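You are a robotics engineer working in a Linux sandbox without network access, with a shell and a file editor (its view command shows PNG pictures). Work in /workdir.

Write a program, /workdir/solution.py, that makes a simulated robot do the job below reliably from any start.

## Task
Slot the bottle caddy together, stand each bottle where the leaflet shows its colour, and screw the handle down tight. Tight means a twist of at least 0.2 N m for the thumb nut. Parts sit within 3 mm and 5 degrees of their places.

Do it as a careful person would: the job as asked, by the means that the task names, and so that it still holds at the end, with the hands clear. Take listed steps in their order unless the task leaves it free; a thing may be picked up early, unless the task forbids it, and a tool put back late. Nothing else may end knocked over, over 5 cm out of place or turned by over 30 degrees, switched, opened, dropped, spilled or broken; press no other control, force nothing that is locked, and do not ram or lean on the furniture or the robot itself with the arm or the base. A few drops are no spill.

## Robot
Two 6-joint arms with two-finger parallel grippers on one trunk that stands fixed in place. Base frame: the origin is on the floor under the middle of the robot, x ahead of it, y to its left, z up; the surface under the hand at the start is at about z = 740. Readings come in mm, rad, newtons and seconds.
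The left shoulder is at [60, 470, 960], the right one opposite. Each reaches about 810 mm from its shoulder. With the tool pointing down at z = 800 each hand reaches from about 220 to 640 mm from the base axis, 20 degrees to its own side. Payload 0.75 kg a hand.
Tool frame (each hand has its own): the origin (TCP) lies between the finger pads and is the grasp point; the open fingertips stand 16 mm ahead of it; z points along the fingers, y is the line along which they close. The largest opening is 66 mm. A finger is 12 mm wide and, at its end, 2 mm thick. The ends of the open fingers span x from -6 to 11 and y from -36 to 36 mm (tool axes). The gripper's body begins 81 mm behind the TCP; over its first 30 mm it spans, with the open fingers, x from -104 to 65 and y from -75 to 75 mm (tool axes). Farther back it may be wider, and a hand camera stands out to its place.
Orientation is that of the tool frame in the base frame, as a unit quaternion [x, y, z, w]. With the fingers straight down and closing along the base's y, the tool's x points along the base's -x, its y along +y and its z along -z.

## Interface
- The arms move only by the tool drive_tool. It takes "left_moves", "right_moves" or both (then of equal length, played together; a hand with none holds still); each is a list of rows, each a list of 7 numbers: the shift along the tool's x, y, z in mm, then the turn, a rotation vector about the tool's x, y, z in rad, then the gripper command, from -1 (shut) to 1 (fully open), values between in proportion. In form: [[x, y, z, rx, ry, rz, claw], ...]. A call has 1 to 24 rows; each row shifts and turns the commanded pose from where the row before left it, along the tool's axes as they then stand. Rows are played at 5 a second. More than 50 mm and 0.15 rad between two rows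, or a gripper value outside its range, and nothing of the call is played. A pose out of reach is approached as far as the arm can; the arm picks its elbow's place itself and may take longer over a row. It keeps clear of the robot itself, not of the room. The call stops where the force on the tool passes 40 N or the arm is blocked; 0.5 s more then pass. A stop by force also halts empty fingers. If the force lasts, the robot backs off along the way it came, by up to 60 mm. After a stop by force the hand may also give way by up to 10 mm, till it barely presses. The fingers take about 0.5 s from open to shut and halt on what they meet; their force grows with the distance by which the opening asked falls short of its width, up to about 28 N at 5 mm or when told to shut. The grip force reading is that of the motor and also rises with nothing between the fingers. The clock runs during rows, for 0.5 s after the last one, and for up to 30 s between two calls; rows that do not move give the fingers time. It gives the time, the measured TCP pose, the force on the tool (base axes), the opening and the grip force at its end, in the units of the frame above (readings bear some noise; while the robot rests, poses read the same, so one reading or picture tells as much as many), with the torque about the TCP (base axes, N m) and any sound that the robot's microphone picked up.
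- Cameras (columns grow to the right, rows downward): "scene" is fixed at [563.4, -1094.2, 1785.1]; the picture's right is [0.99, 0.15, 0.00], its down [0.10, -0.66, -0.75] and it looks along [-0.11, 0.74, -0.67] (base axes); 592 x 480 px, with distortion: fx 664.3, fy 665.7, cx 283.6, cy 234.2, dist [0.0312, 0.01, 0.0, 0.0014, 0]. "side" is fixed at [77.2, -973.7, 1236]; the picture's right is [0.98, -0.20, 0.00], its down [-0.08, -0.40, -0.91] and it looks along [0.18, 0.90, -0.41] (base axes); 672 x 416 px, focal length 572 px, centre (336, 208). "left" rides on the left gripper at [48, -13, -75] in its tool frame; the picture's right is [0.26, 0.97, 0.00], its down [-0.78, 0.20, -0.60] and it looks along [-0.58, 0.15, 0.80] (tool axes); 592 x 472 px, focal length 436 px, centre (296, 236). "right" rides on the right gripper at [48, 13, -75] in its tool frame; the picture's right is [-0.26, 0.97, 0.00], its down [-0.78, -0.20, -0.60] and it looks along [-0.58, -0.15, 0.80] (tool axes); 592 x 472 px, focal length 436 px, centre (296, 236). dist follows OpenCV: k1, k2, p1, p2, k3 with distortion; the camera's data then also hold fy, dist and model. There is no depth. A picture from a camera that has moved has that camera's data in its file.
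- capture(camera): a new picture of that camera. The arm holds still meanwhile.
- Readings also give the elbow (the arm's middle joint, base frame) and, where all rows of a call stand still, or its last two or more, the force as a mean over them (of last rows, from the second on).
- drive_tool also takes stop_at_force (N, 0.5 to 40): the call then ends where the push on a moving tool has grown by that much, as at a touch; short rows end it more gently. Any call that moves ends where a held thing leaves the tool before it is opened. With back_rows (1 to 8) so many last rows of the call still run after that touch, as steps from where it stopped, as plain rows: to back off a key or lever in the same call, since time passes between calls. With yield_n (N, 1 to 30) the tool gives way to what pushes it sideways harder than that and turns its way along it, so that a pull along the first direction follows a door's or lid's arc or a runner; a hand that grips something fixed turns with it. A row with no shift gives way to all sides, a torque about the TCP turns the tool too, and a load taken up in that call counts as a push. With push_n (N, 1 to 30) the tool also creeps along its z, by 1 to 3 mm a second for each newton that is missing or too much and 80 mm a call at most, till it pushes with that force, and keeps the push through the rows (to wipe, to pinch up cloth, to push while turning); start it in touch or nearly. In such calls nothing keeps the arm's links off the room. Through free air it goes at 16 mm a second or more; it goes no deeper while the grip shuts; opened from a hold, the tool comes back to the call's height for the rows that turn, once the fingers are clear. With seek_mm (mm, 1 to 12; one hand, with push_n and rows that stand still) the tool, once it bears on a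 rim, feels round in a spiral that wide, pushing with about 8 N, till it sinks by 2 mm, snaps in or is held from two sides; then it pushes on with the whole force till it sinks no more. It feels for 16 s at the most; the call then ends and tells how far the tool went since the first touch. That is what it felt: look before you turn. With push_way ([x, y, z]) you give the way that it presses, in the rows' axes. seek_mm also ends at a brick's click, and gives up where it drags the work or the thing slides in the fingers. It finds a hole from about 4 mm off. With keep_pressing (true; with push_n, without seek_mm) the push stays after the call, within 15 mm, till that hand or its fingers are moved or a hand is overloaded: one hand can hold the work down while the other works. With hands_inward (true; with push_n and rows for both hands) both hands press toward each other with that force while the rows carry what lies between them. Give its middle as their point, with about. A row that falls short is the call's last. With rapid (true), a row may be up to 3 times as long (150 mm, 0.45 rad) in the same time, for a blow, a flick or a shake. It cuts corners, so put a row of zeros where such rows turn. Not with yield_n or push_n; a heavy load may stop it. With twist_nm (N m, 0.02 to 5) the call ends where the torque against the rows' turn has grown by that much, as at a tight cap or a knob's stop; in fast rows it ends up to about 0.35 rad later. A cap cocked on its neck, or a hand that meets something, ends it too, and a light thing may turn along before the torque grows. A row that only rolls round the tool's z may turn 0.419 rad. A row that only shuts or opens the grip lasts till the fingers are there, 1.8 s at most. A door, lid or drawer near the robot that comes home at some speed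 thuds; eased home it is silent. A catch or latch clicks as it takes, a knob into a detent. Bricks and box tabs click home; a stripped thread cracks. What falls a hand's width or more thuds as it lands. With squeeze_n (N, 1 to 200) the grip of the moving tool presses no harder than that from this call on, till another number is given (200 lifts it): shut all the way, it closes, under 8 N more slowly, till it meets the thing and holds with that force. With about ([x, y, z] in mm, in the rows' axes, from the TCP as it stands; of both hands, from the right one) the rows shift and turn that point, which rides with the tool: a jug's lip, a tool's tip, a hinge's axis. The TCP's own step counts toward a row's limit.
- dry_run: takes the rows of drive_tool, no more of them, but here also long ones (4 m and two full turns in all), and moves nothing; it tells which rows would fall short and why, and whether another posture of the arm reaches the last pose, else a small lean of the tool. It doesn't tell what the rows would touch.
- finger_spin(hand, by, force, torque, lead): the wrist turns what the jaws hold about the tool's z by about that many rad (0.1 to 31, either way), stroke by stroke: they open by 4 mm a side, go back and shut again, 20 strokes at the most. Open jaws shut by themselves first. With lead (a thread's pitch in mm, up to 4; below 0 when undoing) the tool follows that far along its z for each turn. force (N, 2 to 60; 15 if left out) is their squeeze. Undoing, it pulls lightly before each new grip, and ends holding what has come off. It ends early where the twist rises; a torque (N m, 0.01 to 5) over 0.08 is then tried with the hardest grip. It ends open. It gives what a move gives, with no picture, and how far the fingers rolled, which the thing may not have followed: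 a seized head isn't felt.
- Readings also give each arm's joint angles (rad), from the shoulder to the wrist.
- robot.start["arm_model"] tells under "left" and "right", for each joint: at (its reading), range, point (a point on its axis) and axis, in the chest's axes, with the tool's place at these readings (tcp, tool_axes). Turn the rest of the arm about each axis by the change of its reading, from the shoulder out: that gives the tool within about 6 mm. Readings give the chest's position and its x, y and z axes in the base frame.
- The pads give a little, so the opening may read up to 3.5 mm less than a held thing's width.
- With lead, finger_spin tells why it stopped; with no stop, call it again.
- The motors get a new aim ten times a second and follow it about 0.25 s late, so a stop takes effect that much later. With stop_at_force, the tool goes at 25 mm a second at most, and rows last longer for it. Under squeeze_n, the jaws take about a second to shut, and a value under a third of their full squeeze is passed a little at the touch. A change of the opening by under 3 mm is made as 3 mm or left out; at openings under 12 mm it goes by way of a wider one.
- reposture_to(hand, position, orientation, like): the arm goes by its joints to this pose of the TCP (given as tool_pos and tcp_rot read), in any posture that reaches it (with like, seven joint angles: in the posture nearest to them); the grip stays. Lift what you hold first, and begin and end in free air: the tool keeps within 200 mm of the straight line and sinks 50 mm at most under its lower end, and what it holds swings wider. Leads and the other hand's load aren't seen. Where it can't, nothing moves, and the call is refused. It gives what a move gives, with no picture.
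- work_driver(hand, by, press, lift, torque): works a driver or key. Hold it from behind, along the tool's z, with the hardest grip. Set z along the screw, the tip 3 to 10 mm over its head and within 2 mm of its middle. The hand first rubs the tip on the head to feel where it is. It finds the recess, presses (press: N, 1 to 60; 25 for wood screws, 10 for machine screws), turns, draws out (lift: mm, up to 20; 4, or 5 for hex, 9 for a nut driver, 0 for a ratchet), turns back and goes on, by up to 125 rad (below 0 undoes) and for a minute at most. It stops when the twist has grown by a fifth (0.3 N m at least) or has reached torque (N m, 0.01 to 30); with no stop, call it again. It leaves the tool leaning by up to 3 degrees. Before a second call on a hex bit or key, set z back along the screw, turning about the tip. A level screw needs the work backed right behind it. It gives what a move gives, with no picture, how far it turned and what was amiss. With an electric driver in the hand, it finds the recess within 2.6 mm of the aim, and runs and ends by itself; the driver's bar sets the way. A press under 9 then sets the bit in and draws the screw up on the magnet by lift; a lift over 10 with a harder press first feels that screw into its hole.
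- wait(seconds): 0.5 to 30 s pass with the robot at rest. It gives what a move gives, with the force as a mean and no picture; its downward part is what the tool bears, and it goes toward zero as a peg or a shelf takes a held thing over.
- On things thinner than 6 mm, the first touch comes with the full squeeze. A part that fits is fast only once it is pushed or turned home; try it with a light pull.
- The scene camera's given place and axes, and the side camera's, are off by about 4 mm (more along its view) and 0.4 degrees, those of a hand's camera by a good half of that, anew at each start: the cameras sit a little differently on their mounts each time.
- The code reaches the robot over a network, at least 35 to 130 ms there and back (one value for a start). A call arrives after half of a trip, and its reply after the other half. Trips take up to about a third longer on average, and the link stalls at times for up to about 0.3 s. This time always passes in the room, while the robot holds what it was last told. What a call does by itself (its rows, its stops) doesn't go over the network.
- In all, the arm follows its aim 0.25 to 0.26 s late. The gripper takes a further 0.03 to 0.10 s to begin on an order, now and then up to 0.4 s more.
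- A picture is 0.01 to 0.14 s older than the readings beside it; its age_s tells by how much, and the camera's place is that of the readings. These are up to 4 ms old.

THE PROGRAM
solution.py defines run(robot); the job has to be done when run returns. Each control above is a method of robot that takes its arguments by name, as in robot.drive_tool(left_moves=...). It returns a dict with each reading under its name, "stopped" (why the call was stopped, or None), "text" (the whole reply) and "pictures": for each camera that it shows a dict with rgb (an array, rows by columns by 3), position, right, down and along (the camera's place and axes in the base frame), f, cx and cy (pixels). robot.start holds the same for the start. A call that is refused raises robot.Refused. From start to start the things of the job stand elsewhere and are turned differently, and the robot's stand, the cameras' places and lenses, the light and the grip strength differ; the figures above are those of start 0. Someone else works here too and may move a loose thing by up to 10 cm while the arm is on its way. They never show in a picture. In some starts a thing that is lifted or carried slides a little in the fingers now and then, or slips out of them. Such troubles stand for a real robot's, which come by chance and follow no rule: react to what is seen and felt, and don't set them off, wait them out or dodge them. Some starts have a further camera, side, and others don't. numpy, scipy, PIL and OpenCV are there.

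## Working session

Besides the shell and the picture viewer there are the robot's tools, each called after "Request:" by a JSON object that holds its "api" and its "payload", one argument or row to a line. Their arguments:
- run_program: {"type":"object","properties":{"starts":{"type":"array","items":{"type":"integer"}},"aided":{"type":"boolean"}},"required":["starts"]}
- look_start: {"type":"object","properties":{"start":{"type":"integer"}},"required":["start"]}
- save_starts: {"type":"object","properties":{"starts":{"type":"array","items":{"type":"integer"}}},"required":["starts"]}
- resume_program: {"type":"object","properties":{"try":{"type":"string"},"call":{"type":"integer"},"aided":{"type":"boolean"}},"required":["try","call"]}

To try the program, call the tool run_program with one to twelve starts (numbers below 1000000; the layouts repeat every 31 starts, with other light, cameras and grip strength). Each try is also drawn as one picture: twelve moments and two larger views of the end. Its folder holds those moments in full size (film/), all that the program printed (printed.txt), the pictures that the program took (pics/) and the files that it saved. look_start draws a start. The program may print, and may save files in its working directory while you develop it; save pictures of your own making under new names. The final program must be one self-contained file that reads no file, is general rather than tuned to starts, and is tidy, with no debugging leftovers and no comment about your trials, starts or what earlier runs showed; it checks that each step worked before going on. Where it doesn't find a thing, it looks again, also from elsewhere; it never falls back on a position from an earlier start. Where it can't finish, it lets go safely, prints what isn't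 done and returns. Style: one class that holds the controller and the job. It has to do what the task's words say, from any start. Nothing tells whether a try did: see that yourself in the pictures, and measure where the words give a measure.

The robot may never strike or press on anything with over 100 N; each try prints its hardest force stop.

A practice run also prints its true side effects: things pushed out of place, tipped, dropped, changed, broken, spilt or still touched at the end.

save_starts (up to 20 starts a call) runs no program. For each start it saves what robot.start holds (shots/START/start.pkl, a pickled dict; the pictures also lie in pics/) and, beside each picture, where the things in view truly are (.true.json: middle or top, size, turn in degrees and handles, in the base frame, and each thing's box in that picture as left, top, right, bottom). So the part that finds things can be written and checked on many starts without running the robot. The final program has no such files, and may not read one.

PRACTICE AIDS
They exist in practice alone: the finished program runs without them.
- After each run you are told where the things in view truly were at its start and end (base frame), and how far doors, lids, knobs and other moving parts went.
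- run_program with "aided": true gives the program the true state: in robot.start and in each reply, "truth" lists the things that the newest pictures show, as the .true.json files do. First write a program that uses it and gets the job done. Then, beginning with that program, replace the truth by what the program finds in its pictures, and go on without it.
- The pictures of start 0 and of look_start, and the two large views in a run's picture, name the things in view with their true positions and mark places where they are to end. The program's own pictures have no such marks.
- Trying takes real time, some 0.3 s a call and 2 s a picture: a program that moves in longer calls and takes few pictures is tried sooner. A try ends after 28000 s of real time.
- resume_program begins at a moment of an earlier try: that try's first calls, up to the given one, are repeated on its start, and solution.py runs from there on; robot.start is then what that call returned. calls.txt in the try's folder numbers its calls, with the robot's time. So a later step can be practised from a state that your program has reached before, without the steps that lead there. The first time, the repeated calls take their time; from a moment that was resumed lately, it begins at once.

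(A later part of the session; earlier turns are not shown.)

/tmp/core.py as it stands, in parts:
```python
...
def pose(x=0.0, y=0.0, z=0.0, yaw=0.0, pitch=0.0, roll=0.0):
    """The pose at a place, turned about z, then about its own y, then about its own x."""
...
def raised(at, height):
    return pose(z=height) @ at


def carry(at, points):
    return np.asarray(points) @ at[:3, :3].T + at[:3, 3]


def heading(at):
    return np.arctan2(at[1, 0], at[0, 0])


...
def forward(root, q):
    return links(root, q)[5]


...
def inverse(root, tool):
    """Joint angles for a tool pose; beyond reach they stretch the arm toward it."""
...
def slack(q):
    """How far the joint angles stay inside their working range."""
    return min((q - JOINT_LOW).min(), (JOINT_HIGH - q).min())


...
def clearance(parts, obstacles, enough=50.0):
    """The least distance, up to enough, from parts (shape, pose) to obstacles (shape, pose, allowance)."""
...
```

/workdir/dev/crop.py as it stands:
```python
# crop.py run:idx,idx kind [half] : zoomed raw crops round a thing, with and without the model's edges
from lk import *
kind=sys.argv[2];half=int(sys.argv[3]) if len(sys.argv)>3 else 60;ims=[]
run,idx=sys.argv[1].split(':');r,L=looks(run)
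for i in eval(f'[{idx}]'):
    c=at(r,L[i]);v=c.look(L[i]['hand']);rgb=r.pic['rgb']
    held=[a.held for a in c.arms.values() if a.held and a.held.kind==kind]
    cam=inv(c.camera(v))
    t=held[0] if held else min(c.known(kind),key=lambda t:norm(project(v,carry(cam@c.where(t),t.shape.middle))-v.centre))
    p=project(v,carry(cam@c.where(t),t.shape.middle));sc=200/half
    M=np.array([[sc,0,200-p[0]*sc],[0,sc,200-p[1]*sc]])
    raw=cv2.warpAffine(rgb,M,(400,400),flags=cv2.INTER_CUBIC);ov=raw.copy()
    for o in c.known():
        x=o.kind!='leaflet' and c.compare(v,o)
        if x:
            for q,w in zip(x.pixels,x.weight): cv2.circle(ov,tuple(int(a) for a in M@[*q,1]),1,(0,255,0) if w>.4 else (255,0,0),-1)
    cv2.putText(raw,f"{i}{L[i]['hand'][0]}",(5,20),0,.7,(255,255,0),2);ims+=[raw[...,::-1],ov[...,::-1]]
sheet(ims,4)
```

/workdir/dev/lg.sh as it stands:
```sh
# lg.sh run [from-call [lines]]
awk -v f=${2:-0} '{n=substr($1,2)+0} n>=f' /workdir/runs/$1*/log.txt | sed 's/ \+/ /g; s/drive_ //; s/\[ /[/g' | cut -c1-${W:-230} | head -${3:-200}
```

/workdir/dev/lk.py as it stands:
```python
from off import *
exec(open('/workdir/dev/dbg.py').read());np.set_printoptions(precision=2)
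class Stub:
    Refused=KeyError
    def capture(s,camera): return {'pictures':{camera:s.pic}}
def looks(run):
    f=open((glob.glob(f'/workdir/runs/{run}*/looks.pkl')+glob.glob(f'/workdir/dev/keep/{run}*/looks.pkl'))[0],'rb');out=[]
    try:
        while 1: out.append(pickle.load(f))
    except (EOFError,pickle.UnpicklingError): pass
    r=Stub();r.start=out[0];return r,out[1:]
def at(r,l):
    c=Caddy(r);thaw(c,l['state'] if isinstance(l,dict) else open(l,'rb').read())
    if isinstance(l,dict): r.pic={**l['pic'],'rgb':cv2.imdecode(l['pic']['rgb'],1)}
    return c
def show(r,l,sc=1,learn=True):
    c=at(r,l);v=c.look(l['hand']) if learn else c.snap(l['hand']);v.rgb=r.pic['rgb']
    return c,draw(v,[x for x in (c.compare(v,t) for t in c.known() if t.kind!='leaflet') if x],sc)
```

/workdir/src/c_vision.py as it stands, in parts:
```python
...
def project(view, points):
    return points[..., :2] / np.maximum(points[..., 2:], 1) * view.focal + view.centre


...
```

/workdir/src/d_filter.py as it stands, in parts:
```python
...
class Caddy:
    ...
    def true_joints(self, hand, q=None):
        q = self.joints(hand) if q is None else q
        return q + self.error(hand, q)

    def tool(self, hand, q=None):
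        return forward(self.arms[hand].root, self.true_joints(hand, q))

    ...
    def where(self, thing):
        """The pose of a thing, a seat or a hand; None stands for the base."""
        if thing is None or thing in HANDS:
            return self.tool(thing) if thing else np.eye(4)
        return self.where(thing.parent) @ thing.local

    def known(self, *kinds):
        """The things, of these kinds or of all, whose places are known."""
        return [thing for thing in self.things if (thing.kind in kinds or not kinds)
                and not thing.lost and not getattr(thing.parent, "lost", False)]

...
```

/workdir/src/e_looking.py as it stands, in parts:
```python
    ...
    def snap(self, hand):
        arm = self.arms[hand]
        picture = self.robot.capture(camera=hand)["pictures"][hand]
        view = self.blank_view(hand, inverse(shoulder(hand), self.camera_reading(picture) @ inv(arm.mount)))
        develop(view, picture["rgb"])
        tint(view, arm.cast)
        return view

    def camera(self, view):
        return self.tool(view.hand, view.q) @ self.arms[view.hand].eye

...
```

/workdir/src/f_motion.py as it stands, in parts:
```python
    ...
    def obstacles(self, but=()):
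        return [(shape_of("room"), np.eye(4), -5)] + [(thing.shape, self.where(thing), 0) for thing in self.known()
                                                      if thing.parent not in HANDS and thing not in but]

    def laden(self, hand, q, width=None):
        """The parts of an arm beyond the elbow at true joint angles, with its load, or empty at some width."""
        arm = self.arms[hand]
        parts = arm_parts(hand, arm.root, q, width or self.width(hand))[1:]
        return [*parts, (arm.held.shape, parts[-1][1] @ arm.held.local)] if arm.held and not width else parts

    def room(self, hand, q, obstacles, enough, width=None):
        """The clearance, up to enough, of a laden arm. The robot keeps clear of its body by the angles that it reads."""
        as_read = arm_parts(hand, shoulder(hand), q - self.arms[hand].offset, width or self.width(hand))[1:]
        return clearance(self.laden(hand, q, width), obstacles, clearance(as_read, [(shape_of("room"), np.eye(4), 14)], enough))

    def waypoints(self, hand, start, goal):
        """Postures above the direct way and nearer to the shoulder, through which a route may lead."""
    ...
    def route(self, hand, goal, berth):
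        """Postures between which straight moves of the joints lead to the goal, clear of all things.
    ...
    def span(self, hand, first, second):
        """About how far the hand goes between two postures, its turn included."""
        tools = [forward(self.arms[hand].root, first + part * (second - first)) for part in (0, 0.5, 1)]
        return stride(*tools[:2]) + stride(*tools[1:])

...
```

Request:
{"api": "run_program", "payload": {
  "starts": [200,201,202,203,204,205,206,207],
  "aided": true
}}

```text
start 200: the program ran to its end; ended at 1455 s after 907 calls; force stops 0; side effects: none; picture: runs/038_start200/film.png
truly, at the start (base frame, mm): caddy frame middle [459.0, 141.0, 834.0], turned 4.0 degrees; side board middle [308.0, 347.0, 779.0], turned -94.0 degrees; side board middle [346.0, 345.0, 779.0], turned -94.0 degrees; middle board middle [384.0, 342.0, 779.0], turned -94.0 degrees; cross board middle [422.0, 340.0, 779.0], turned -94.0 degrees; cross board middle [460.0, 337.0, 779.0], turned -94.0 degrees; bitter stubby bottle middle [579.0, -349.0, 812.0], turned -8.0 degrees; bitter stubby bottle middle [591.0, -37.0, 812.0], turned 159.0 degrees; cider stubby bottle middle [425.0, -251.0, 812.0], turned 35.0 degrees; cider stubby bottle middle [357.0, -349.0, 812.0], turned -173.0 degrees; ginger stubby bottle middle [460.0, -63.0, 812.0], turned 38.0 degrees; ginger stubby bottle middle [692.0, -213.0, 812.0], turned -17.0 degrees; handle bar middle [610.0, 394.0, 747.0], turned 106.0 degrees; thumb nut middle [478.0, -146.0, 747.0], turned -6.0 degrees; thumb nut middle [333.0, -47.0, 747.0], turned 8.0 degrees; board stand middle [384.0, 342.0, 751.0], turned -94.0 degrees
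truly, at the end (base frame, mm): caddy frame middle [359.0, -45.0, 834.0], turned 93.0 degrees; side board middle [427.0, -42.0, 783.0], turned 93.0 degrees; side board middle [290.0, -48.0, 783.0], turned -87.0 degrees; middle board middle [358.0, -45.0, 783.0], turned 93.0 degrees; cross board middle [360.0, -79.0, 783.0], turned 3.0 degrees; cross board middle [357.0, -11.0, 783.0], turned 3.0 degrees; bitter stubby bottle middle [395.0, -111.0, 824.0], turned 70.0 degrees; bitter stubby bottle middle [321.0, 21.0, 824.0], turned -168.0 degrees; cider stubby bottle middle [392.0, -43.0, 824.0], turned 56.0 degrees; cider stubby bottle middle [325.0, -46.0, 824.0], turned -155.0 degrees; ginger stubby bottle middle [389.0, 25.0, 824.0], turned 96.0 degrees; ginger stubby bottle middle [327.0, -113.0, 824.0], turned -71.0 degrees; handle bar middle [359.0, -45.0, 912.0], turned 93.0 degrees; thumb nut middle [353.0, 66.0, 927.0], turned -50.0 degrees; thumb nut middle [364.0, -156.0, 927.0], turned 97.0 degrees; board stand middle [384.0, 342.0, 751.0], turned -94.0 degrees
The caddy is assembled, filled and screwed tight.
bottles 0.1,-0.5|-0.3,-0.9  0.3,0.7|-0.8,-0.0  -1.0,-1.2|-0.2,-1.5  0.3,0.1|0.1,-0.5  -0.8,0.2|-0.3,-0.4  -1.4,0.1|-1.8,-1.5 twists [0.38, 0.31, 0.36]
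calls 907 looks 358 cpu 197

start 201: the program ran to its end; ended at 1283 s after 763 calls; force stops 0; side effects: none; picture: runs/038_start201/film.png
truly, at the start (base frame, mm): caddy frame middle [601.0, 55.0, 834.0], turned -74.0 degrees; side board middle [427.0, 384.0, 779.0], turned -93.0 degrees; side board middle [465.0, 382.0, 779.0], turned -93.0 degrees; middle board middle [503.0, 380.0, 779.0], turned -93.0 degrees; cross board middle [541.0, 378.0, 779.0], turned -93.0 degrees; cross board middle [579.0, 377.0, 779.0], turned -93.0 degrees; bitter stubby bottle middle [370.0, -207.0, 812.0], turned 23.0 degrees; bitter stubby bottle middle [571.0, -439.0, 812.0], turned 86.0 degrees; cider stubby bottle middle [472.0, -326.0, 812.0], turned 44.0 degrees; cider stubby bottle middle [678.0, -153.0, 812.0], turned 150.0 degrees; ginger stubby bottle middle [526.0, -133.0, 812.0], turned 49.0 degrees; ginger stubby bottle middle [574.0, -310.0, 812.0], turned 11.0 degrees; handle bar middle [671.0, 330.0, 747.0], turned -88.0 degrees; thumb nut middle [448.0, -5.0, 747.0], turned -115.0 degrees; thumb nut middle [573.0, 239.0, 747.0], turned -15.0 degrees; board stand middle [503.0, 380.0, 751.0], turned -93.0 degrees
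truly, at the end (base frame, mm): caddy frame middle [379.0, -52.0, 834.0], turned -86.0 degrees; side board middle [311.0, -57.0, 783.0], turned -86.0 degrees; side board middle [447.0, -47.0, 783.0], turned -86.0 degrees; middle board middle [379.0, -52.0, 783.0], turned -86.0 degrees; cross board middle [376.0, -19.0, 783.0], turned 4.0 degrees; cross board middle [381.0, -87.0, 783.0], turned 4.0 degrees; bitter stubby bottle middle [340.0, 14.0, 824.0], turned 103.0 degrees; bitter stubby bottle middle [418.0, -117.0, 824.0], turned 147.0 degrees; cider stubby bottle middle [413.0, -48.0, 824.0], turned 79.0 degrees; cider stubby bottle middle [346.0, -54.0, 824.0], turned 168.0 degrees; ginger stubby bottle middle [349.0, -122.0, 824.0], turned 8.0 degrees; ginger stubby bottle middle [408.0, 19.0, 824.0], turned 75.0 degrees; handle bar middle [380.0, -52.0, 912.0], turned -86.0 degrees; thumb nut middle [387.0, -163.0, 927.0], turned 100.0 degrees; thumb nut middle [371.0, 59.0, 927.0], turned -109.0 degrees; board stand middle [501.0, 381.0, 751.0], turned -93.0 degrees
The caddy is assembled, filled and screwed tight.
bottles -1.6,-0.4|-1.6,0.2  -0.5,0.6|-0.3,0.9  -0.3,0.1|-0.4,0.4  -0.9,-0.4|-0.6,-0.3  -0.6,-0.5|-0.8,-0.1  -0.5,-1.5|-0.3,-0.8 twists [0.33, 0.05, 0.35]
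calls 763 looks 283 cpu 142

start 202: the program ran to its end; ended at 1613 s after 978 calls; force stops 0; side effects: none; picture: runs/038_start202/film.png
truly, at the start (base frame, mm): caddy frame middle [468.0, -35.0, 834.0], turned 76.0 degrees; side board middle [339.0, 297.0, 779.0], turned -112.0 degrees; side board middle [375.0, 283.0, 779.0], turned -112.0 degrees; middle board middle [410.0, 269.0, 779.0], turned -112.0 degrees; cross board middle [445.0, 255.0, 779.0], turned -112.0 degrees; cross board middle [481.0, 241.0, 779.0], turned -112.0 degrees; bitter stubby bottle middle [284.0, -415.0, 812.0], turned 66.0 degrees; bitter stubby bottle middle [542.0, -332.0, 812.0], turned 61.0 degrees; cider stubby bottle middle [302.0, -520.0, 812.0], turned 156.0 degrees; cider stubby bottle middle [529.0, -238.0, 812.0], turned 161.0 degrees; ginger stubby bottle middle [383.0, -238.0, 812.0], turned 13.0 degrees; ginger stubby bottle middle [281.0, -178.0, 812.0], turned -73.0 degrees; handle bar middle [551.0, 230.0, 747.0], turned -102.0 degrees; thumb nut middle [249.0, -57.0, 747.0], turned -67.0 degrees; thumb nut middle [363.0, 97.0, 747.0], turned 160.0 degrees; board stand middle [410.0, 269.0, 751.0], turned -112.0 degrees
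truly, at the end (base frame, mm): caddy frame middle [319.0, -67.0, 834.0], turned 98.0 degrees; side board middle [387.0, -58.0, 783.0], turned -82.0 degrees; side board middle [252.0, -77.0, 783.0], turned -82.0 degrees; middle board middle [319.0, -67.0, 783.0], turned -82.0 degrees; cross board middle [324.0, -101.0, 783.0], turned 8.0 degrees; cross board middle [315.0, -34.0, 783.0], turned 8.0 degrees; bitter stubby bottle middle [362.0, -130.0, 824.0], turned 150.0 degrees; bitter stubby bottle middle [277.0, -4.0, 824.0], turned 144.0 degrees; cider stubby bottle middle [354.0, -62.0, 824.0], turned -137.0 degrees; cider stubby bottle middle [286.0, -71.0, 824.0], turned 168.0 degrees; ginger stubby bottle middle [343.0, 5.0, 824.0], turned 81.0 degrees; ginger stubby bottle middle [297.0, -138.0, 824.0], turned -111.0 degrees; handle bar middle [320.0, -67.0, 912.0], turned -82.0 degrees; thumb nut middle [335.0, -177.0, 927.0], turned -95.0 degrees; thumb nut middle [304.0, 43.0, 927.0], turned -107.0 degrees; board stand middle [408.0, 270.0, 751.0], turned -111.0 degrees
Trouble: the nut is not seen on its stud
Trouble: the nut is not seen on its stud
Trouble: the nut is not seen on its stud
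Trouble: the nut is not seen on its stud
The caddy is assembled, filled and screwed tight.
bottles 0.4,-0.1|0.6,-0.8  -0.1,-1.2|0.1,-1.4  0.1,-0.2|0.2,-1.2  -0.3,0.7|-0.4,0.2  0.0,-1.4|0.8,-2.3  0.5,0.8|-0.0,0.2 twists [0.37, 0.37]
calls 978 looks 374 cpu 203

start 203: the program ran to its end; ended at 1313 s after 823 calls; force stops 0; side effects: none; picture: runs/038_start203/film.png
truly, at the start (base frame, mm): caddy frame middle [514.0, 61.0, 834.0], turned 108.0 degrees; side board middle [233.0, 291.0, 779.0], turned -72.0 degrees; side board middle [269.0, 303.0, 779.0], turned -72.0 degrees; middle board middle [305.0, 315.0, 779.0], turned -72.0 degrees; cross board middle [341.0, 327.0, 779.0], turned -72.0 degrees; cross board middle [377.0, 339.0, 779.0], turned -72.0 degrees; bitter stubby bottle middle [400.0, -347.0, 812.0], turned -62.0 degrees; bitter stubby bottle middle [403.0, -167.0, 812.0], turned 152.0 degrees; cider stubby bottle middle [277.0, -65.0, 812.0], turned -8.0 degrees; cider stubby bottle middle [540.0, -128.0, 812.0], turned 8.0 degrees; ginger stubby bottle middle [310.0, 36.0, 812.0], turned -180.0 degrees; ginger stubby bottle middle [356.0, -497.0, 812.0], turned -149.0 degrees; handle bar middle [498.0, 417.0, 747.0], turned -85.0 degrees; thumb nut middle [310.0, 131.0, 747.0], turned 52.0 degrees; thumb nut middle [368.0, -39.0, 747.0], turned 49.0 degrees; board stand middle [305.0, 315.0, 751.0], turned -72.0 degrees
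truly, at the end (base frame, mm): caddy frame middle [311.0, -45.0, 834.0], turned 104.0 degrees; side board middle [244.0, -61.0, 783.0], turned 104.0 degrees; side board middle [377.0, -29.0, 783.0], turned -76.0 degrees; middle board middle [311.0, -45.0, 783.0], turned -76.0 degrees; cross board middle [319.0, -77.0, 783.0], turned 14.0 degrees; cross board middle [303.0, -12.0, 783.0], turned 14.0 degrees; bitter stubby bottle middle [360.0, -103.0, 824.0], turned 26.0 degrees; bitter stubby bottle middle [262.0, 13.0, 824.0], turned -119.0 degrees; cider stubby bottle middle [345.0, -38.0, 824.0], turned 36.0 degrees; cider stubby bottle middle [278.0, -52.0, 824.0], turned 6.0 degrees; ginger stubby bottle middle [328.0, 29.0, 824.0], turned 149.0 degrees; ginger stubby bottle middle [295.0, -119.0, 824.0], turned 177.0 degrees; handle bar middle [310.0, -45.0, 912.0], turned 103.0 degrees; thumb nut middle [285.0, 63.0, 927.0], turned -35.0 degrees; thumb nut middle [337.0, -153.0, 927.0], turned -72.0 degrees; board stand middle [304.0, 315.0, 751.0], turned -72.0 degrees
The caddy is assembled, filled and screwed tight.
bottles 1.4,1.4|1.4,0.7  -0.3,-0.1|-1.2,0.3  -0.1,-0.3|0.1,-0.5  -0.1,-0.4|-0.1,0.5  -0.2,0.0|0.3,0.4  0.6,0.8|-0.1,0.6 twists [0.35, 0.34]
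calls 823 looks 322 cpu 182

start 204: the program ran to its end; ended at 1884 s after 1244 calls; force stops 0; side effects: none; picture: runs/038_start204/film.png
truly, at the start (base frame, mm): caddy frame middle [522.0, -112.0, 834.0], turned 42.0 degrees; side board middle [419.0, 234.0, 779.0], turned -88.0 degrees; side board middle [457.0, 235.0, 779.0], turned -88.0 degrees; middle board middle [495.0, 236.0, 779.0], turned -88.0 degrees; cross board middle [533.0, 238.0, 779.0], turned -88.0 degrees; cross board middle [571.0, 239.0, 779.0], turned -88.0 degrees; bitter stubby bottle middle [255.0, -361.0, 812.0], turned -132.0 degrees; bitter stubby bottle middle [583.0, -324.0, 812.0], turned 92.0 degrees; cider stubby bottle middle [362.0, -351.0, 812.0], turned 92.0 degrees; cider stubby bottle middle [326.0, -543.0, 812.0], turned 22.0 degrees; ginger stubby bottle middle [297.0, -239.0, 812.0], turned -57.0 degrees; ginger stubby bottle middle [487.0, -365.0, 812.0], turned -32.0 degrees; handle bar middle [623.0, 170.0, 747.0], turned -100.0 degrees; thumb nut middle [365.0, -10.0, 747.0], turned 106.0 degrees; thumb nut middle [500.0, 87.0, 747.0], turned -131.0 degrees; board stand middle [495.0, 236.0, 751.0], turned -88.0 degrees
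truly, at the end (base frame, mm): caddy frame middle [396.0, -137.0, 834.0], turned -34.0 degrees; side board middle [434.0, -80.0, 783.0], turned -34.0 degrees; side board middle [358.0, -194.0, 783.0], turned -34.0 degrees; middle board middle [396.0, -138.0, 783.0], turned -34.0 degrees; cross board middle [425.0, -156.0, 783.0], turned -124.0 degrees; cross board middle [368.0, -118.0, 783.0], turned -124.0 degrees; bitter stubby bottle middle [320.0, -127.0, 824.0], turned 0.0 degrees; bitter stubby bottle middle [472.0, -147.0, 824.0], turned 73.0 degrees; cider stubby bottle middle [376.0, -165.0, 824.0], turned 132.0 degrees; cider stubby bottle middle [414.0, -108.0, 824.0], turned 81.0 degrees; ginger stubby bottle middle [360.0, -69.0, 824.0], turned -61.0 degrees; ginger stubby bottle middle [433.0, -204.0, 824.0], turned -20.0 degrees; handle bar middle [395.0, -137.0, 912.0], turned 146.0 degrees; thumb nut middle [304.0, -75.0, 927.0], turned 62.0 degrees; thumb nut middle [488.0, -199.0, 927.0], turned -172.0 degrees
Trouble: the ginger slipped out of the right hand
Trouble: the left arm was stopped
Trouble: the middle slipped out of the left hand
The caddy is assembled, filled and screwed tight.
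bottles 1.1,0.2|0.9,0.4  2.3,0.7|1.3,-0.1  -0.0,0.5|0.6,0.2  -0.0,-0.2|-0.6,-0.2  0.6,0.3|-0.1,0.9  -0.3,-2.7|-0.1,-2.2 twists [0.27, 0.25, 0.33, 0.28, 0.25, 0.32, 0.17, 0.3, 0.28, 0.2]
calls 1244 looks 467 cpu 269

start 205: the program ran to its end; ended at 1374 s after 870 calls; force stops 0; side effects: none; picture: runs/038_start205/film.png
truly, at the start (base frame, mm): caddy frame middle [443.0, 38.0, 834.0], turned -92.0 degrees; side board middle [340.0, 308.0, 779.0], turned -93.0 degrees; side board middle [378.0, 305.0, 779.0], turned -93.0 degrees; middle board middle [416.0, 303.0, 779.0], turned -93.0 degrees; cross board middle [454.0, 301.0, 779.0], turned -93.0 degrees; cross board middle [492.0, 299.0, 779.0], turned -93.0 degrees; bitter stubby bottle middle [427.0, -288.0, 812.0], turned 116.0 degrees; bitter stubby bottle middle [526.0, -374.0, 812.0], turned -87.0 degrees; cider stubby bottle middle [443.0, -455.0, 812.0], turned -17.0 degrees; cider stubby bottle middle [405.0, -147.0, 812.0], turned -108.0 degrees; ginger stubby bottle middle [574.0, -184.0, 812.0], turned -48.0 degrees; ginger stubby bottle middle [287.0, -137.0, 812.0], turned 43.0 degrees; handle bar middle [597.0, 251.0, 747.0], turned 84.0 degrees; thumb nut middle [273.0, 292.0, 747.0], turned -62.0 degrees; thumb nut middle [289.0, 76.0, 747.0], turned -18.0 degrees; board stand middle [416.0, 303.0, 751.0], turned -93.0 degrees
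truly, at the end (base frame, mm): caddy frame middle [342.0, -46.0, 834.0], turned -84.0 degrees; side board middle [275.0, -52.0, 783.0], turned -84.0 degrees; side board middle [410.0, -40.0, 783.0], turned -85.0 degrees; middle board middle [343.0, -46.0, 783.0], turned -84.0 degrees; cross board middle [340.0, -11.0, 783.0], turned 5.0 degrees; cross board middle [346.0, -79.0, 783.0], turned 5.0 degrees; bitter stubby bottle middle [303.0, 19.0, 824.0], turned -158.0 degrees; bitter stubby bottle middle [383.0, -109.0, 824.0], turned -7.0 degrees; cider stubby bottle middle [377.0, -43.0, 824.0], turned 29.0 degrees; cider stubby bottle middle [308.0, -48.0, 824.0], turned -85.0 degrees; ginger stubby bottle middle [370.0, 24.0, 824.0], turned 17.0 degrees; ginger stubby bottle middle [315.0, -116.0, 824.0], turned 6.0 degrees; handle bar middle [343.0, -46.0, 912.0], turned 95.0 degrees; thumb nut middle [353.0, -156.0, 927.0], turned 20.0 degrees; thumb nut middle [332.0, 65.0, 927.0], turned 1.0 degrees; board stand middle [410.0, 305.0, 751.0], turned -93.0 degrees
Trouble: the bitter slipped out of the right hand
The caddy is assembled, filled and screwed tight.
bottles 0.7,0.7|0.7,1.1  0.0,-0.9|-1.6,-0.0  -1.5,0.0|-1.1,0.2  -0.5,0.6|-0.7,2.0  0.7,-0.3|1.3,1.2  0.9,-0.2|-1.2,-0.2 twists [0.34, 0.08, 0.06, 0.33]
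calls 870 looks 323 cpu 171

start 206: the program ran to its end; ended at 1415 s after 829 calls; force stops 0; side effects: none; picture: runs/038_start206/film.png
truly, at the start (base frame, mm): caddy frame middle [431.0, -19.0, 834.0], turned 155.0 degrees; side board middle [311.0, 311.0, 779.0], turned -98.0 degrees; side board middle [349.0, 306.0, 779.0], turned -98.0 degrees; middle board middle [386.0, 300.0, 779.0], turned -98.0 degrees; cross board middle [424.0, 295.0, 779.0], turned -98.0 degrees; cross board middle [462.0, 290.0, 779.0], turned -98.0 degrees; bitter stubby bottle middle [656.0, -183.0, 812.0], turned -34.0 degrees; bitter stubby bottle middle [508.0, -264.0, 812.0], turned -146.0 degrees; cider stubby bottle middle [353.0, -437.0, 812.0], turned 174.0 degrees; cider stubby bottle middle [362.0, -344.0, 812.0], turned 86.0 degrees; ginger stubby bottle middle [363.0, -221.0, 812.0], turned 52.0 degrees; ginger stubby bottle middle [559.0, -437.0, 812.0], turned -80.0 degrees; handle bar middle [626.0, 277.0, 747.0], turned 123.0 degrees; thumb nut middle [560.0, 142.0, 747.0], turned -69.0 degrees; thumb nut middle [377.0, 166.0, 747.0], turned 75.0 degrees; board stand middle [386.0, 300.0, 751.0], turned -98.0 degrees
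truly, at the end (base frame, mm): caddy frame middle [342.0, -77.0, 834.0], turned 87.0 degrees; side board middle [410.0, -80.0, 783.0], turned -92.0 degrees; side board middle [274.0, -74.0, 783.0], turned -93.0 degrees; middle board middle [342.0, -77.0, 783.0], turned -92.0 degrees; cross board middle [340.0, -112.0, 783.0], turned 178.0 degrees; cross board middle [343.0, -44.0, 783.0], turned -2.0 degrees; bitter stubby bottle middle [310.0, -8.0, 824.0], turned 24.0 degrees; bitter stubby bottle middle [372.0, -146.0, 824.0], turned -73.0 degrees; cider stubby bottle middle [376.0, -78.0, 824.0], turned -142.0 degrees; cider stubby bottle middle [308.0, -75.0, 824.0], turned 114.0 degrees; ginger stubby bottle middle [304.0, -143.0, 824.0], turned 5.0 degrees; ginger stubby bottle middle [378.0, -9.0, 824.0], turned -7.0 degrees; handle bar middle [342.0, -77.0, 912.0], turned 88.0 degrees; thumb nut middle [337.0, -188.0, 927.0], turned -86.0 degrees; thumb nut middle [346.0, 34.0, 927.0], turned -28.0 degrees; board stand middle [387.0, 300.0, 751.0], turned -98.0 degrees
Trouble: the left arm finds no clear way
Trouble: the right arm finds no clear way
The caddy is assembled, filled and screwed tight.
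bottles 0.2,-0.5|0.2,0.1  0.2,0.0|0.8,-0.0  0.0,0.8|-0.8,1.6  0.7,1.1|0.7,0.4  0.0,0.2|0.1,0.5  1.3,0.2|1.8,1.6 twists [0.36, 0.33]
calls 829 looks 326 cpu 188

start 207: the program ran to its end; ended at 1440 s after 925 calls; force stops 0; side effects: none; picture: runs/038_start207/film.png
truly, at the start (base frame, mm): caddy frame middle [501.0, 1.0, 834.0], turned -164.0 degrees; side board middle [334.0, 264.0, 779.0], turned -112.0 degrees; side board middle [370.0, 250.0, 779.0], turned -112.0 degrees; middle board middle [405.0, 236.0, 779.0], turned -112.0 degrees; cross board middle [440.0, 221.0, 779.0], turned -112.0 degrees; cross board middle [475.0, 207.0, 779.0], turned -112.0 degrees; bitter stubby bottle middle [362.0, -429.0, 812.0], turned 69.0 degrees; bitter stubby bottle middle [577.0, -442.0, 812.0], turned 89.0 degrees; cider stubby bottle middle [588.0, -318.0, 812.0], turned 123.0 degrees; cider stubby bottle middle [457.0, -299.0, 812.0], turned -71.0 degrees; ginger stubby bottle middle [308.0, 3.0, 812.0], turned -1.0 degrees; ginger stubby bottle middle [320.0, -328.0, 812.0], turned -117.0 degrees; handle bar middle [544.0, 268.0, 747.0], turned -88.0 degrees; thumb nut middle [344.0, -221.0, 747.0], turned 59.0 degrees; thumb nut middle [257.0, 185.0, 747.0], turned 54.0 degrees; board stand middle [405.0, 236.0, 751.0], turned -112.0 degrees
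truly, at the end (base frame, mm): caddy frame middle [331.0, -64.0, 834.0], turned -89.0 degrees; side board middle [263.0, -65.0, 783.0], turned -89.0 degrees; side board middle [400.0, -63.0, 783.0], turned -89.0 degrees; middle board middle [331.0, -64.0, 783.0], turned -89.0 degrees; cross board middle [332.0, -98.0, 783.0], turned 1.0 degrees; cross board middle [330.0, -30.0, 783.0], turned 1.0 degrees; bitter stubby bottle middle [367.0, -130.0, 824.0], turned 145.0 degrees; bitter stubby bottle middle [296.0, 4.0, 824.0], turned 179.0 degrees; cider stubby bottle middle [366.0, -64.0, 824.0], turned 170.0 degrees; cider stubby bottle middle [298.0, -65.0, 824.0], turned -55.0 degrees; ginger stubby bottle middle [299.0, -132.0, 824.0], turned -45.0 degrees; ginger stubby bottle middle [364.0, 5.0, 824.0], turned -75.0 degrees; handle bar middle [331.0, -65.0, 912.0], turned -89.0 degrees; thumb nut middle [334.0, -175.0, 927.0], turned 77.0 degrees; thumb nut middle [329.0, 47.0, 927.0], turned 102.0 degrees; board stand middle [402.0, 237.0, 751.0], turned -112.0 degrees
The caddy is assembled, filled and screwed tight.
bottles 0.9,0.5|0.6,1.0  0.8,0.3|0.4,1.0  -0.7,-0.1|-1.4,0.8  -0.7,-0.3|-0.6,0.2  -0.2,0.4|-0.4,0.2  -0.1,0.2|-0.6,0.8 twists [0.4, 0.37]
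calls 925 looks 372 cpu 202
```

```bash
cd /workdir/dev; grep -n "RAISED" ../runs/038_start202/log.txt | grep screw; n=$(grep "RAISED the nut is not" ../runs/038_start202/log.txt | head -1 | sed 's/\[\([0-9]*\)\].*/\1/'); W=200 bash lg.sh 038_start202 $((n-22)) 30; echo; for n in $(grep "RAISED the .* finds no" ../runs/038_start206/log.txt | sed 's/\[\([0-9]*\)\].*/\1/' | uniq); do W=160 bash lg.sh 038_start206 $((n-2)) 12 | grep -v look#; done
```

```text
881:[660] screw RAISED the nut is not seen on its stud
925:[711] screw RAISED the nut is not seen on its stud
967:[761] screw RAISED the nut is not seen on its stud
1016:[818] screw RAISED the nut is not seen on its stud
[638] l 2 t1032 [249.1 446.1 1102.2] F [1.8 -0.2 1. ] Mz -0.01 g 0.0 w 65.9 
[639] l 16 t1036 [310.5 -12.4 1112.5] F [-2.6 4.5 -3.5] Mz 0.02 g 0.0 w 65.9 
[640] look#270 l fra85/55 han89/88 sid68/44 cid57/84 bit64/67 gin73/80 nut76/87 | moved ['nut[0.1 0.1 0.2 -0.1 -0.1 -0. ]']
[641] look#271 r nut70/85 fra81/71 han81/87 gin68/54 | moved ['nut[0.4 -0.2 -0.4 0.2 0.1 -0.1]']
[642] r 7 t1039 [336.8 -180. 947.7] F [0.2 0.6 1.2] Mz -0.01 g 32.6 w 24.6 
[643] look#272 l fra85/58 han87/83 sid70/45 cid57/84 bit65/66 gin73/79 nut75/83 | moved ['nut[-0. 0.1 -0.1 -0.3 -0.2 0. ]']
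[644] look#273 r nut73/84 fra81/74 han91/86 gin66/65 | moved ['nut[0.1 -0. 0. 0.3 0.2 -0. ]']
[644] misfit nut h193 [0.5 -0.6] tilt 0.1
[645] r 5 t1041 [337. -180.7 941.7] F [-1. -2.1 13.3] Mz 0.0 g 32.9 w 24.6 
[646] look#274 l fra85/62 han83/89 sid69/45 cid59/84 bit65/67 gin74/80 nut77/82 | moved ['nut[-0.1 0.2 -0.1 -0.1 -0. -0. ]']
[647] look#275 r nut75/84 fra84/86 han89/86 gin68/62 | moved ['nut[0.1 -0.2 -0.1 0.3 0.2 -0. ]']
[647] misfit nut h186 [0.2 0.2] tilt 0.4
[647] SCREW right nut[338.1 -174.4 925.7]
[648] l 16 t1046 [249.9 446.5 1102.9] F [2.2 -0.3 1.5] Mz 0.02 g 0.0 w 65.9 
[649] r 4 {'twist_nm': 0.1} t1047 [336.7 -180.6 941.5] F [-2.5 -1.1 8.4] Mz 0.05 g 33.3 w 24.6 
[650] r 2 t1049 [336.5 -180.4 941.5] F [0.3 0.8 0.6] Mz 0.03 g 0.1 w 47.6 
[651] r 3 t1050 [336.9 -179.8 947.9] F [0.4 -0.9 -2.2] Mz 0.01 g 0.0 w 47.6 
[652] r 16 t1054 [337.4 -179.6 950.5] F [0.2 1.4 -1. ] Mz 0.02 g 0.1 w 47.6 
[653] look#276 r fra89/79 han78/70 mid70/49 cid66/67 cid67/68 bit63/42 gin75/49 !nut67/19 | moved []
[654] r 3 t1056 [337.5 -179.6 944. ] F [-1. -1. 0.1] Mz 0.03 g 0.1 w 47.6 
[655] r 2 t1057 [337.5 -179.5 944. ] F [-2.1 -2.4 1.3] Mz -0.02 g 33.0 w 24.2 
[656] r 16 {'twist_nm': 0.1} t1061 [337.3 -179.4 943.4] F [0.3 -0.9 1. ] Mz 0.02 g 33.2 w 24.2 
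[657] r 2 t1062 [337. -179.1 943.4] F [-1.3 -2.2 -0.2] Mz 0.02 g 0.0 w 48.2 
[658] r 3 t1063 [335.6 -178.3 950.6] F [-0.1 0.7 -0.9] Mz 0.01 g 0.1 w 48.2 
[659] r 16 t1067 [336.4 -177.8 953.3] F [0.8 0.5 -1.3] Mz 0.01 g 0.1 w 48.2 
[660] look#277 r fra76/79 han76/75 mid66/49 cid64/80 cid70/76 bit58/43 gin69/49 !nut67/25 | moved []
[660] screw RAISED the nut is not seen on its stud
[660] deliver RAISED the nut is not seen on its stud
[660] fill RAISED the nut is not seen on its stud
[660] RECOVER

[224] deliver -> True
[224] misfit cross h12 [0.9 0.2] tilt 0.1
[224] FILL cross[331.5 2.6 751.6]
[224] PICK cross84 left lean23 cost9 at[419.9 297.9]
[225] r 21 t404 [249.5 -453.3 1098.6] F [1.9 -0.5 1.8] Mz 0.0 g 0.1 w 65.6 
[225] pick RAISED the left arm finds no clear way
[225] fill RAISED the left arm finds no clear way
[225] RECOVER
[226] l 11 t408 [296.6 62.5 912.2] F [0.8 -0.9 -2.4] Mz -0.03 g 0.0 w 17.9 
[226] SURVEY 
[289] deliver -> True
[289] misfit cross h12 [1. 0.3] tilt 0.2
[289] MAKE_WORKPLACE
[289] DRAG right 
[290] r 2 t528 [432.2 -134.4 1013.5] F [-3.9 -2.8 -1.3] Mz -0.01 g 0.0 w 43.7 
[290] drag RAISED the right arm finds no clear way
[290] make_workplace RAISED the right arm finds no clear way
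[290] RECOVER
[291] l 12 t532 [295.2 -6.2 912.4] F [0.8 -0.8 -2.2] Mz -0.09 g 0.0 w 17.9 
[291] SURVEY 
```

```bash
cd /workdir/dev; ./py crop.py 038_start202:276,277 nut 110; cat > /tmp/t.py <<'E'
from lk import *
run='038_start206'
r,L=looks(run); c=at(r,glob.glob(f'/workdir/runs/{run}/state_225_recover.bin')[0])
h='left'; arm=c.arms[h]; s=c.true_joints(h,arm.goal); T=c.tool(h,arm.goal); g=inverse(arm.root,raised(T,45))
print([round(c.room(h,s+(g-s)*k,c.obstacles(),30),1) for k in np.linspace(0,1,16)], c.span(h,s,g))
for o in c.known(): 
    x=clearance(c.laden(h,s),[(o.shape,c.where(o),0)],30)
    if x<30: print(o.kind,x,[round(clearance([p],[(o.shape,c.where(o),0)],30)) for p in c.laden(h,s)])
tgt=c.venture[1]@pose(z=-55); G=inverse(arm.root,tgt); print(c.room(h,G,c.obstacles(),30), slack(G))
for b in (22,10): t=time.time(); print(c.route(h,G,b) is not None, time.time()-t)
g=inverse(arm.root,raised(tgt,45)); print([round(c.room(h,G+(g-G)*k,c.obstacles(),30),1) for k in np.linspace(0,1,16)])
c=at(r,glob.glob(f'/workdir/runs/{run}/state_290_recover.bin')[0]);s=c.true_joints(h,c.arms[h].goal); T=c.tool(h); g=inverse(arm.root,raised(T,45))
print([round(c.room(h,s+(g-s)*k,c.obstacles(),30),1) for k in np.linspace(0,1,16)], c.span(h,s,g))
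r,L=looks('038_start202')
for i in (275,276,277):
    c=at(r,L[i]); v=c.snap(L[i]['hand']); t=min(c.known('nut'),key=lambda t:c.where(t)[1,3]); px=project(v,carry(inv(c.camera(v))@c.where(t),t.shape.paints[0][1]))
    ch=np.array([v.chroma[int(p[1]),int(p[0])] for p in px],float)-c.arms[v.hand].cast; print(np.percentile(np.arctan2(ch[:,1],ch[:,0]),[10,50,90]),np.percentile(norm(ch,axis=1),[10,50,90]),np.median([r.pic['rgb'][int(p[1]),int(p[0])] for p in px],0),c.arms[v.hand].cast)
E
./py /tmp/t.py
```

```text
[5.4, 5.6, 7.2, 10.2, 13.2, 16.2, 19.2, 22.2, 25.2, 28.2, 30, 30, 30, 30, 30, 30] 45.02096309826673
frame 25.83598272775629 [30, 30, 30, 30, 26]
side 20.60744891537848 [30, 30, 21, 21, 30]
middle 23.566187795729505 [30, 30, 24, 24, 30]
cross 5.414526922672991 [30, 30, 5, 6, 30]
20.868017626215064 0.7392976492994423
False 0.6141791343688965
False 0.5397870540618896
[20.9, 23.9, 26.8, 29.8, 30, 30, 30, 30, 30, 30, 30, 30, 30, 30, 30, 30]
[3.5, 3.6, 5.2, 8.2, 11.1, 14.1, 17.1, 20.1, 23.1, 26.1, 29.1, 30, 30, 30, 30, 30] 44.82436220590607
[-1.28 -1.24 -1.16] [0.9  0.99 1.3 ] [63.5 43.5 15. ] [ 0.03 -0.04]
[-1.68 -1.37  2.15] [0.03 0.3  0.9 ] [240.5 235.  163.5] [ 0.03 -0.04]
[-1.8  -1.41  2.12] [0.03 0.39 0.7 ] [239.  230.5 149. ] [ 0.03 -0.04]
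```

View /workdir/view/a.png

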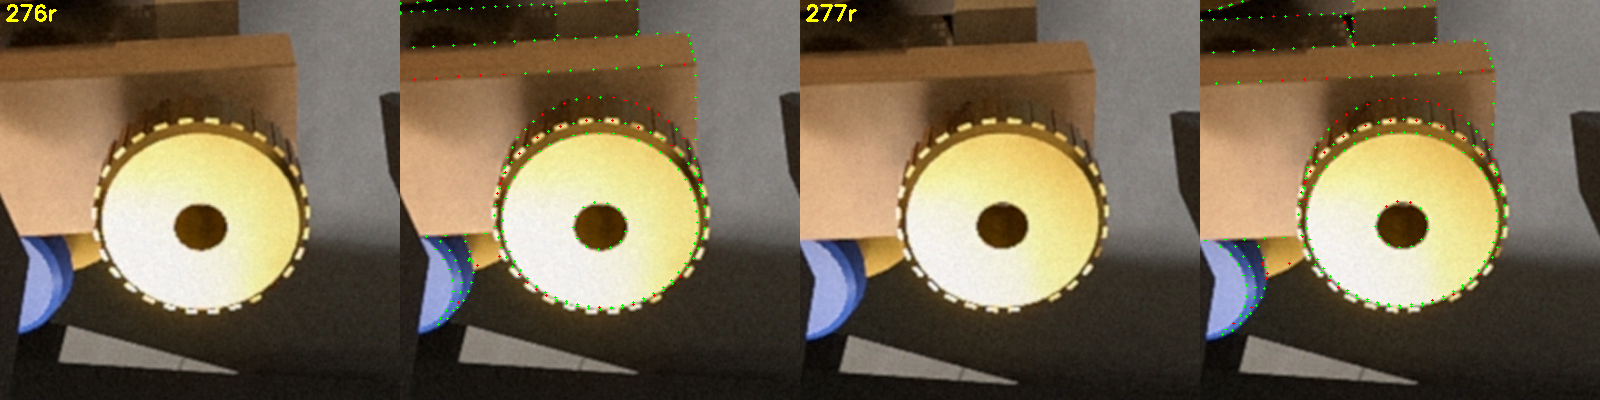

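```bash
cd /workdir/dev; cat > /tmp/t.py <<'E'
from lk import *
run='038_start206'
r,L=looks(run); c=at(r,glob.glob(f'/workdir/runs/{run}/state_225_recover.bin')[0])
h='left'; arm=c.arms[h]; s=c.true_joints(h,arm.goal); T=c.tool(h,arm.goal)
tgt=c.venture[1]@pose(z=-55); G=inverse(arm.root,tgt); print(s,G,T[:3,3],tgt[:3,3])
for q in c.waypoints(h,s,G): print(forward(arm.root,q)[:3,3].round(), round(c.room(h,q,c.obstacles(),30)),end='; ')
print(c.where(c.frame)[:3,3],heading(c.where(c.frame)))
print([(z,round(slack(inverse(arm.root,raised(T,z))),2),round(c.room(h,inverse(arm.root,raised(T,z)),c.obstacles(),30))) for z in range(0,200,15)])
E
./py /tmp/t.py
```

```text
[-1.18  0.47  1.76  0.52  0.8  -1.47] [-0.11  0.31  1.96 -0.5   0.94  1.9 ] [301.55  73.   832.93] [426.75 353.35 848.65]
[302.  73. 833.] 5; [281. 107. 833.] 5; [250. 159. 833.] 3; [203. 236. 833.] -11; [302.  73. 878.] 30; [281. 107. 878.] 17; [250. 159. 878.] 29; [203. 236. 878.] 11; [302.  73. 933.] 30; [281. 107. 933.] 30; [250. 159. 933.] 30; [203. 236. 933.] 30; [ 302.   73. 1003.] 30; [ 281.  107. 1003.] 30; [ 250.  159. 1003.] 30; [ 203.  236. 1003.] 30; [ 302.   73. 1093.] 30; [ 281.  107. 1093.] 30; [ 250.  159. 1093.] 30; [ 203.  236. 1093.] 30; [367. 179. 825.] -9; [338. 206. 825.] 1; [295. 248. 825.] 18; [230. 310. 825.] 4; [367. 179. 870.] -8; [338. 206. 870.] 8; [295. 248. 870.] 30; [230. 310. 870.] 24; [367. 179. 925.] 13; [338. 206. 925.] 24; [295. 248. 925.] 30; [230. 310. 925.] 28; [367. 179. 995.] 30; [338. 206. 995.] 30; [295. 248. 995.] 30; [230. 310. 995.] 30; [ 367.  179. 1085.] 30; [ 338.  206. 1085.] 30; [ 295.  248. 1085.] 30; [ 230.  310. 1085.] 30; [402. 273. 830.] 3; [367. 293. 830.] 26; [315. 323. 830.] 30; [237. 369. 830.] 5; [402. 273. 875.] 30; [367. 293. 875.] 30; [315. 323.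 875.] 30; [237. 369. 875.] 4; [402. 273. 930.] 30; [367. 293. 930.] 30; [315. 323. 930.] 30; [237. 369. 930.] 6; [ 402.  273. 1000.] 30; [ 367.  293. 1000.] 30; [ 315.  323. 1000.] 30; [ 237.  369. 1000.] 30; [ 402.  273. 1090.] 30; [ 367.  293. 1090.] 30; [ 315.  323. 1090.] 30; [ 237.  369. 1090.] 30; [427. 353. 849.] 21; [389. 366. 849.] 25; [332. 384. 849.] 30; [246. 412. 849.] 11; [427. 353. 894.] 30; [389. 366. 894.] 30; [332. 384. 894.] 30; [246. 412. 894.] 12; [427. 353. 949.] 30; [389. 366. 949.] 30; [332. 384. 949.] 30; [246. 412. 949.] 12; [ 427.  353. 1019.] 30; [ 389.  366. 1019.] 30; [ 332.  384. 1019.] 30; [ 246.  412. 1019.] 30; [ 427.  353. 1109.] 30; [ 389.  366. 1109.] 30; [ 332.  384. 1109.] 30; [ 246.  412. 1109.] 30; [333.74  36.53 740.24] 1.5055251014269613
[(0, 0.6, 5), (15, 0.63, 16), (30, 0.67, 30), (45, 0.7, 30), (60, 0.74, 30), (75, 0.78, 30), (90, 0.82, 30), (105, 0.86, 30), (120, 0.9, 30), (135, 0.93, 30), (150, 0.94, 30), (165, 0.91, 30), (180, 0.87, 30), (195, 0.82, 30)]
```

```bash
cd /workdir/dev; cat > /tmp/t.py <<'E'
from lk import *
run='038_start206'
r,L=looks(run); c=at(r,glob.glob(f'/workdir/runs/{run}/state_225_recover.bin')[0])
h='left'; arm=c.arms[h]; s=c.true_joints(h,arm.goal); T=c.tool(h,arm.goal)
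tgt=c.venture[1]@pose(z=-55); G=inverse(arm.root,tgt)
room=c.room; log=[]
def spy(hand,q,ob,en,w=None):
    x=room(hand,q,ob,en,w); log.append((forward(arm.root,q)[:3,3].round(),en,x)); return x
c.room=spy; print(c.route(h,G,22)); print(len(log))
for p,en,x in log:
    if norm(p[:2]-T[:2,3])<6: print(p,repr(float(en)),repr(float(x)))
E
./py /tmp/t.py
```

```text
None
861
[302.  73. 833.] 30.0 5.414526922672991
[302.  73. 833.] 2.4145269226729966 2.414526922672998
[302.  73. 878.] 6.859424881856642 6.85942488185664
[302.  73. 933.] 12.292077943081154 12.292077943081154
[ 302.   73. 1003.] 19.206363657366868 19.206363657366868
[ 302.   73. 1093.] 22.0 22.0
[302.  73. 833.] 2.414526922672992 2.414526922672991
[305.  69. 979.] 16.804579081599613 16.804579081599613
[305.  69. 857.] 4.809858175132275 4.809858175132277
[301.  77. 883.] 7.390633971161115 7.390633971161115
[302.  73. 846.] 3.6614961024274226 3.661496102427421
[300.  76. 845.] 3.6261525402571007 3.6261525402571024
[304.  71. 900.] 9.00007823683133 9.000078236831328
[303.  75. 983.] 17.280056578795712 17.280056578795712
[305.  70. 858.] 4.886403039164043 4.886403039164044
[305.  73. 971.] 16.040744761508527 16.040744761508527
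[306.  72. 958.] 14.801061419065817 14.801061419065817
[302.  78. 996.] 18.518879649029454 18.518879649029454
[306.  69. 870.] 6.124015739581234 6.124015739581232
[300.  76. 845.] 3.7029927147643145 3.7029927147643136
[301.  74. 859.] 4.970282381774505 4.970282381774506
[300.  77. 884.] 7.519661467519525 7.519661467519526
[302.  74. 846.] 3.6930840866958032 3.693084086695805
[301.  76. 872.] 6.245883752856601 6.245883752856599
```

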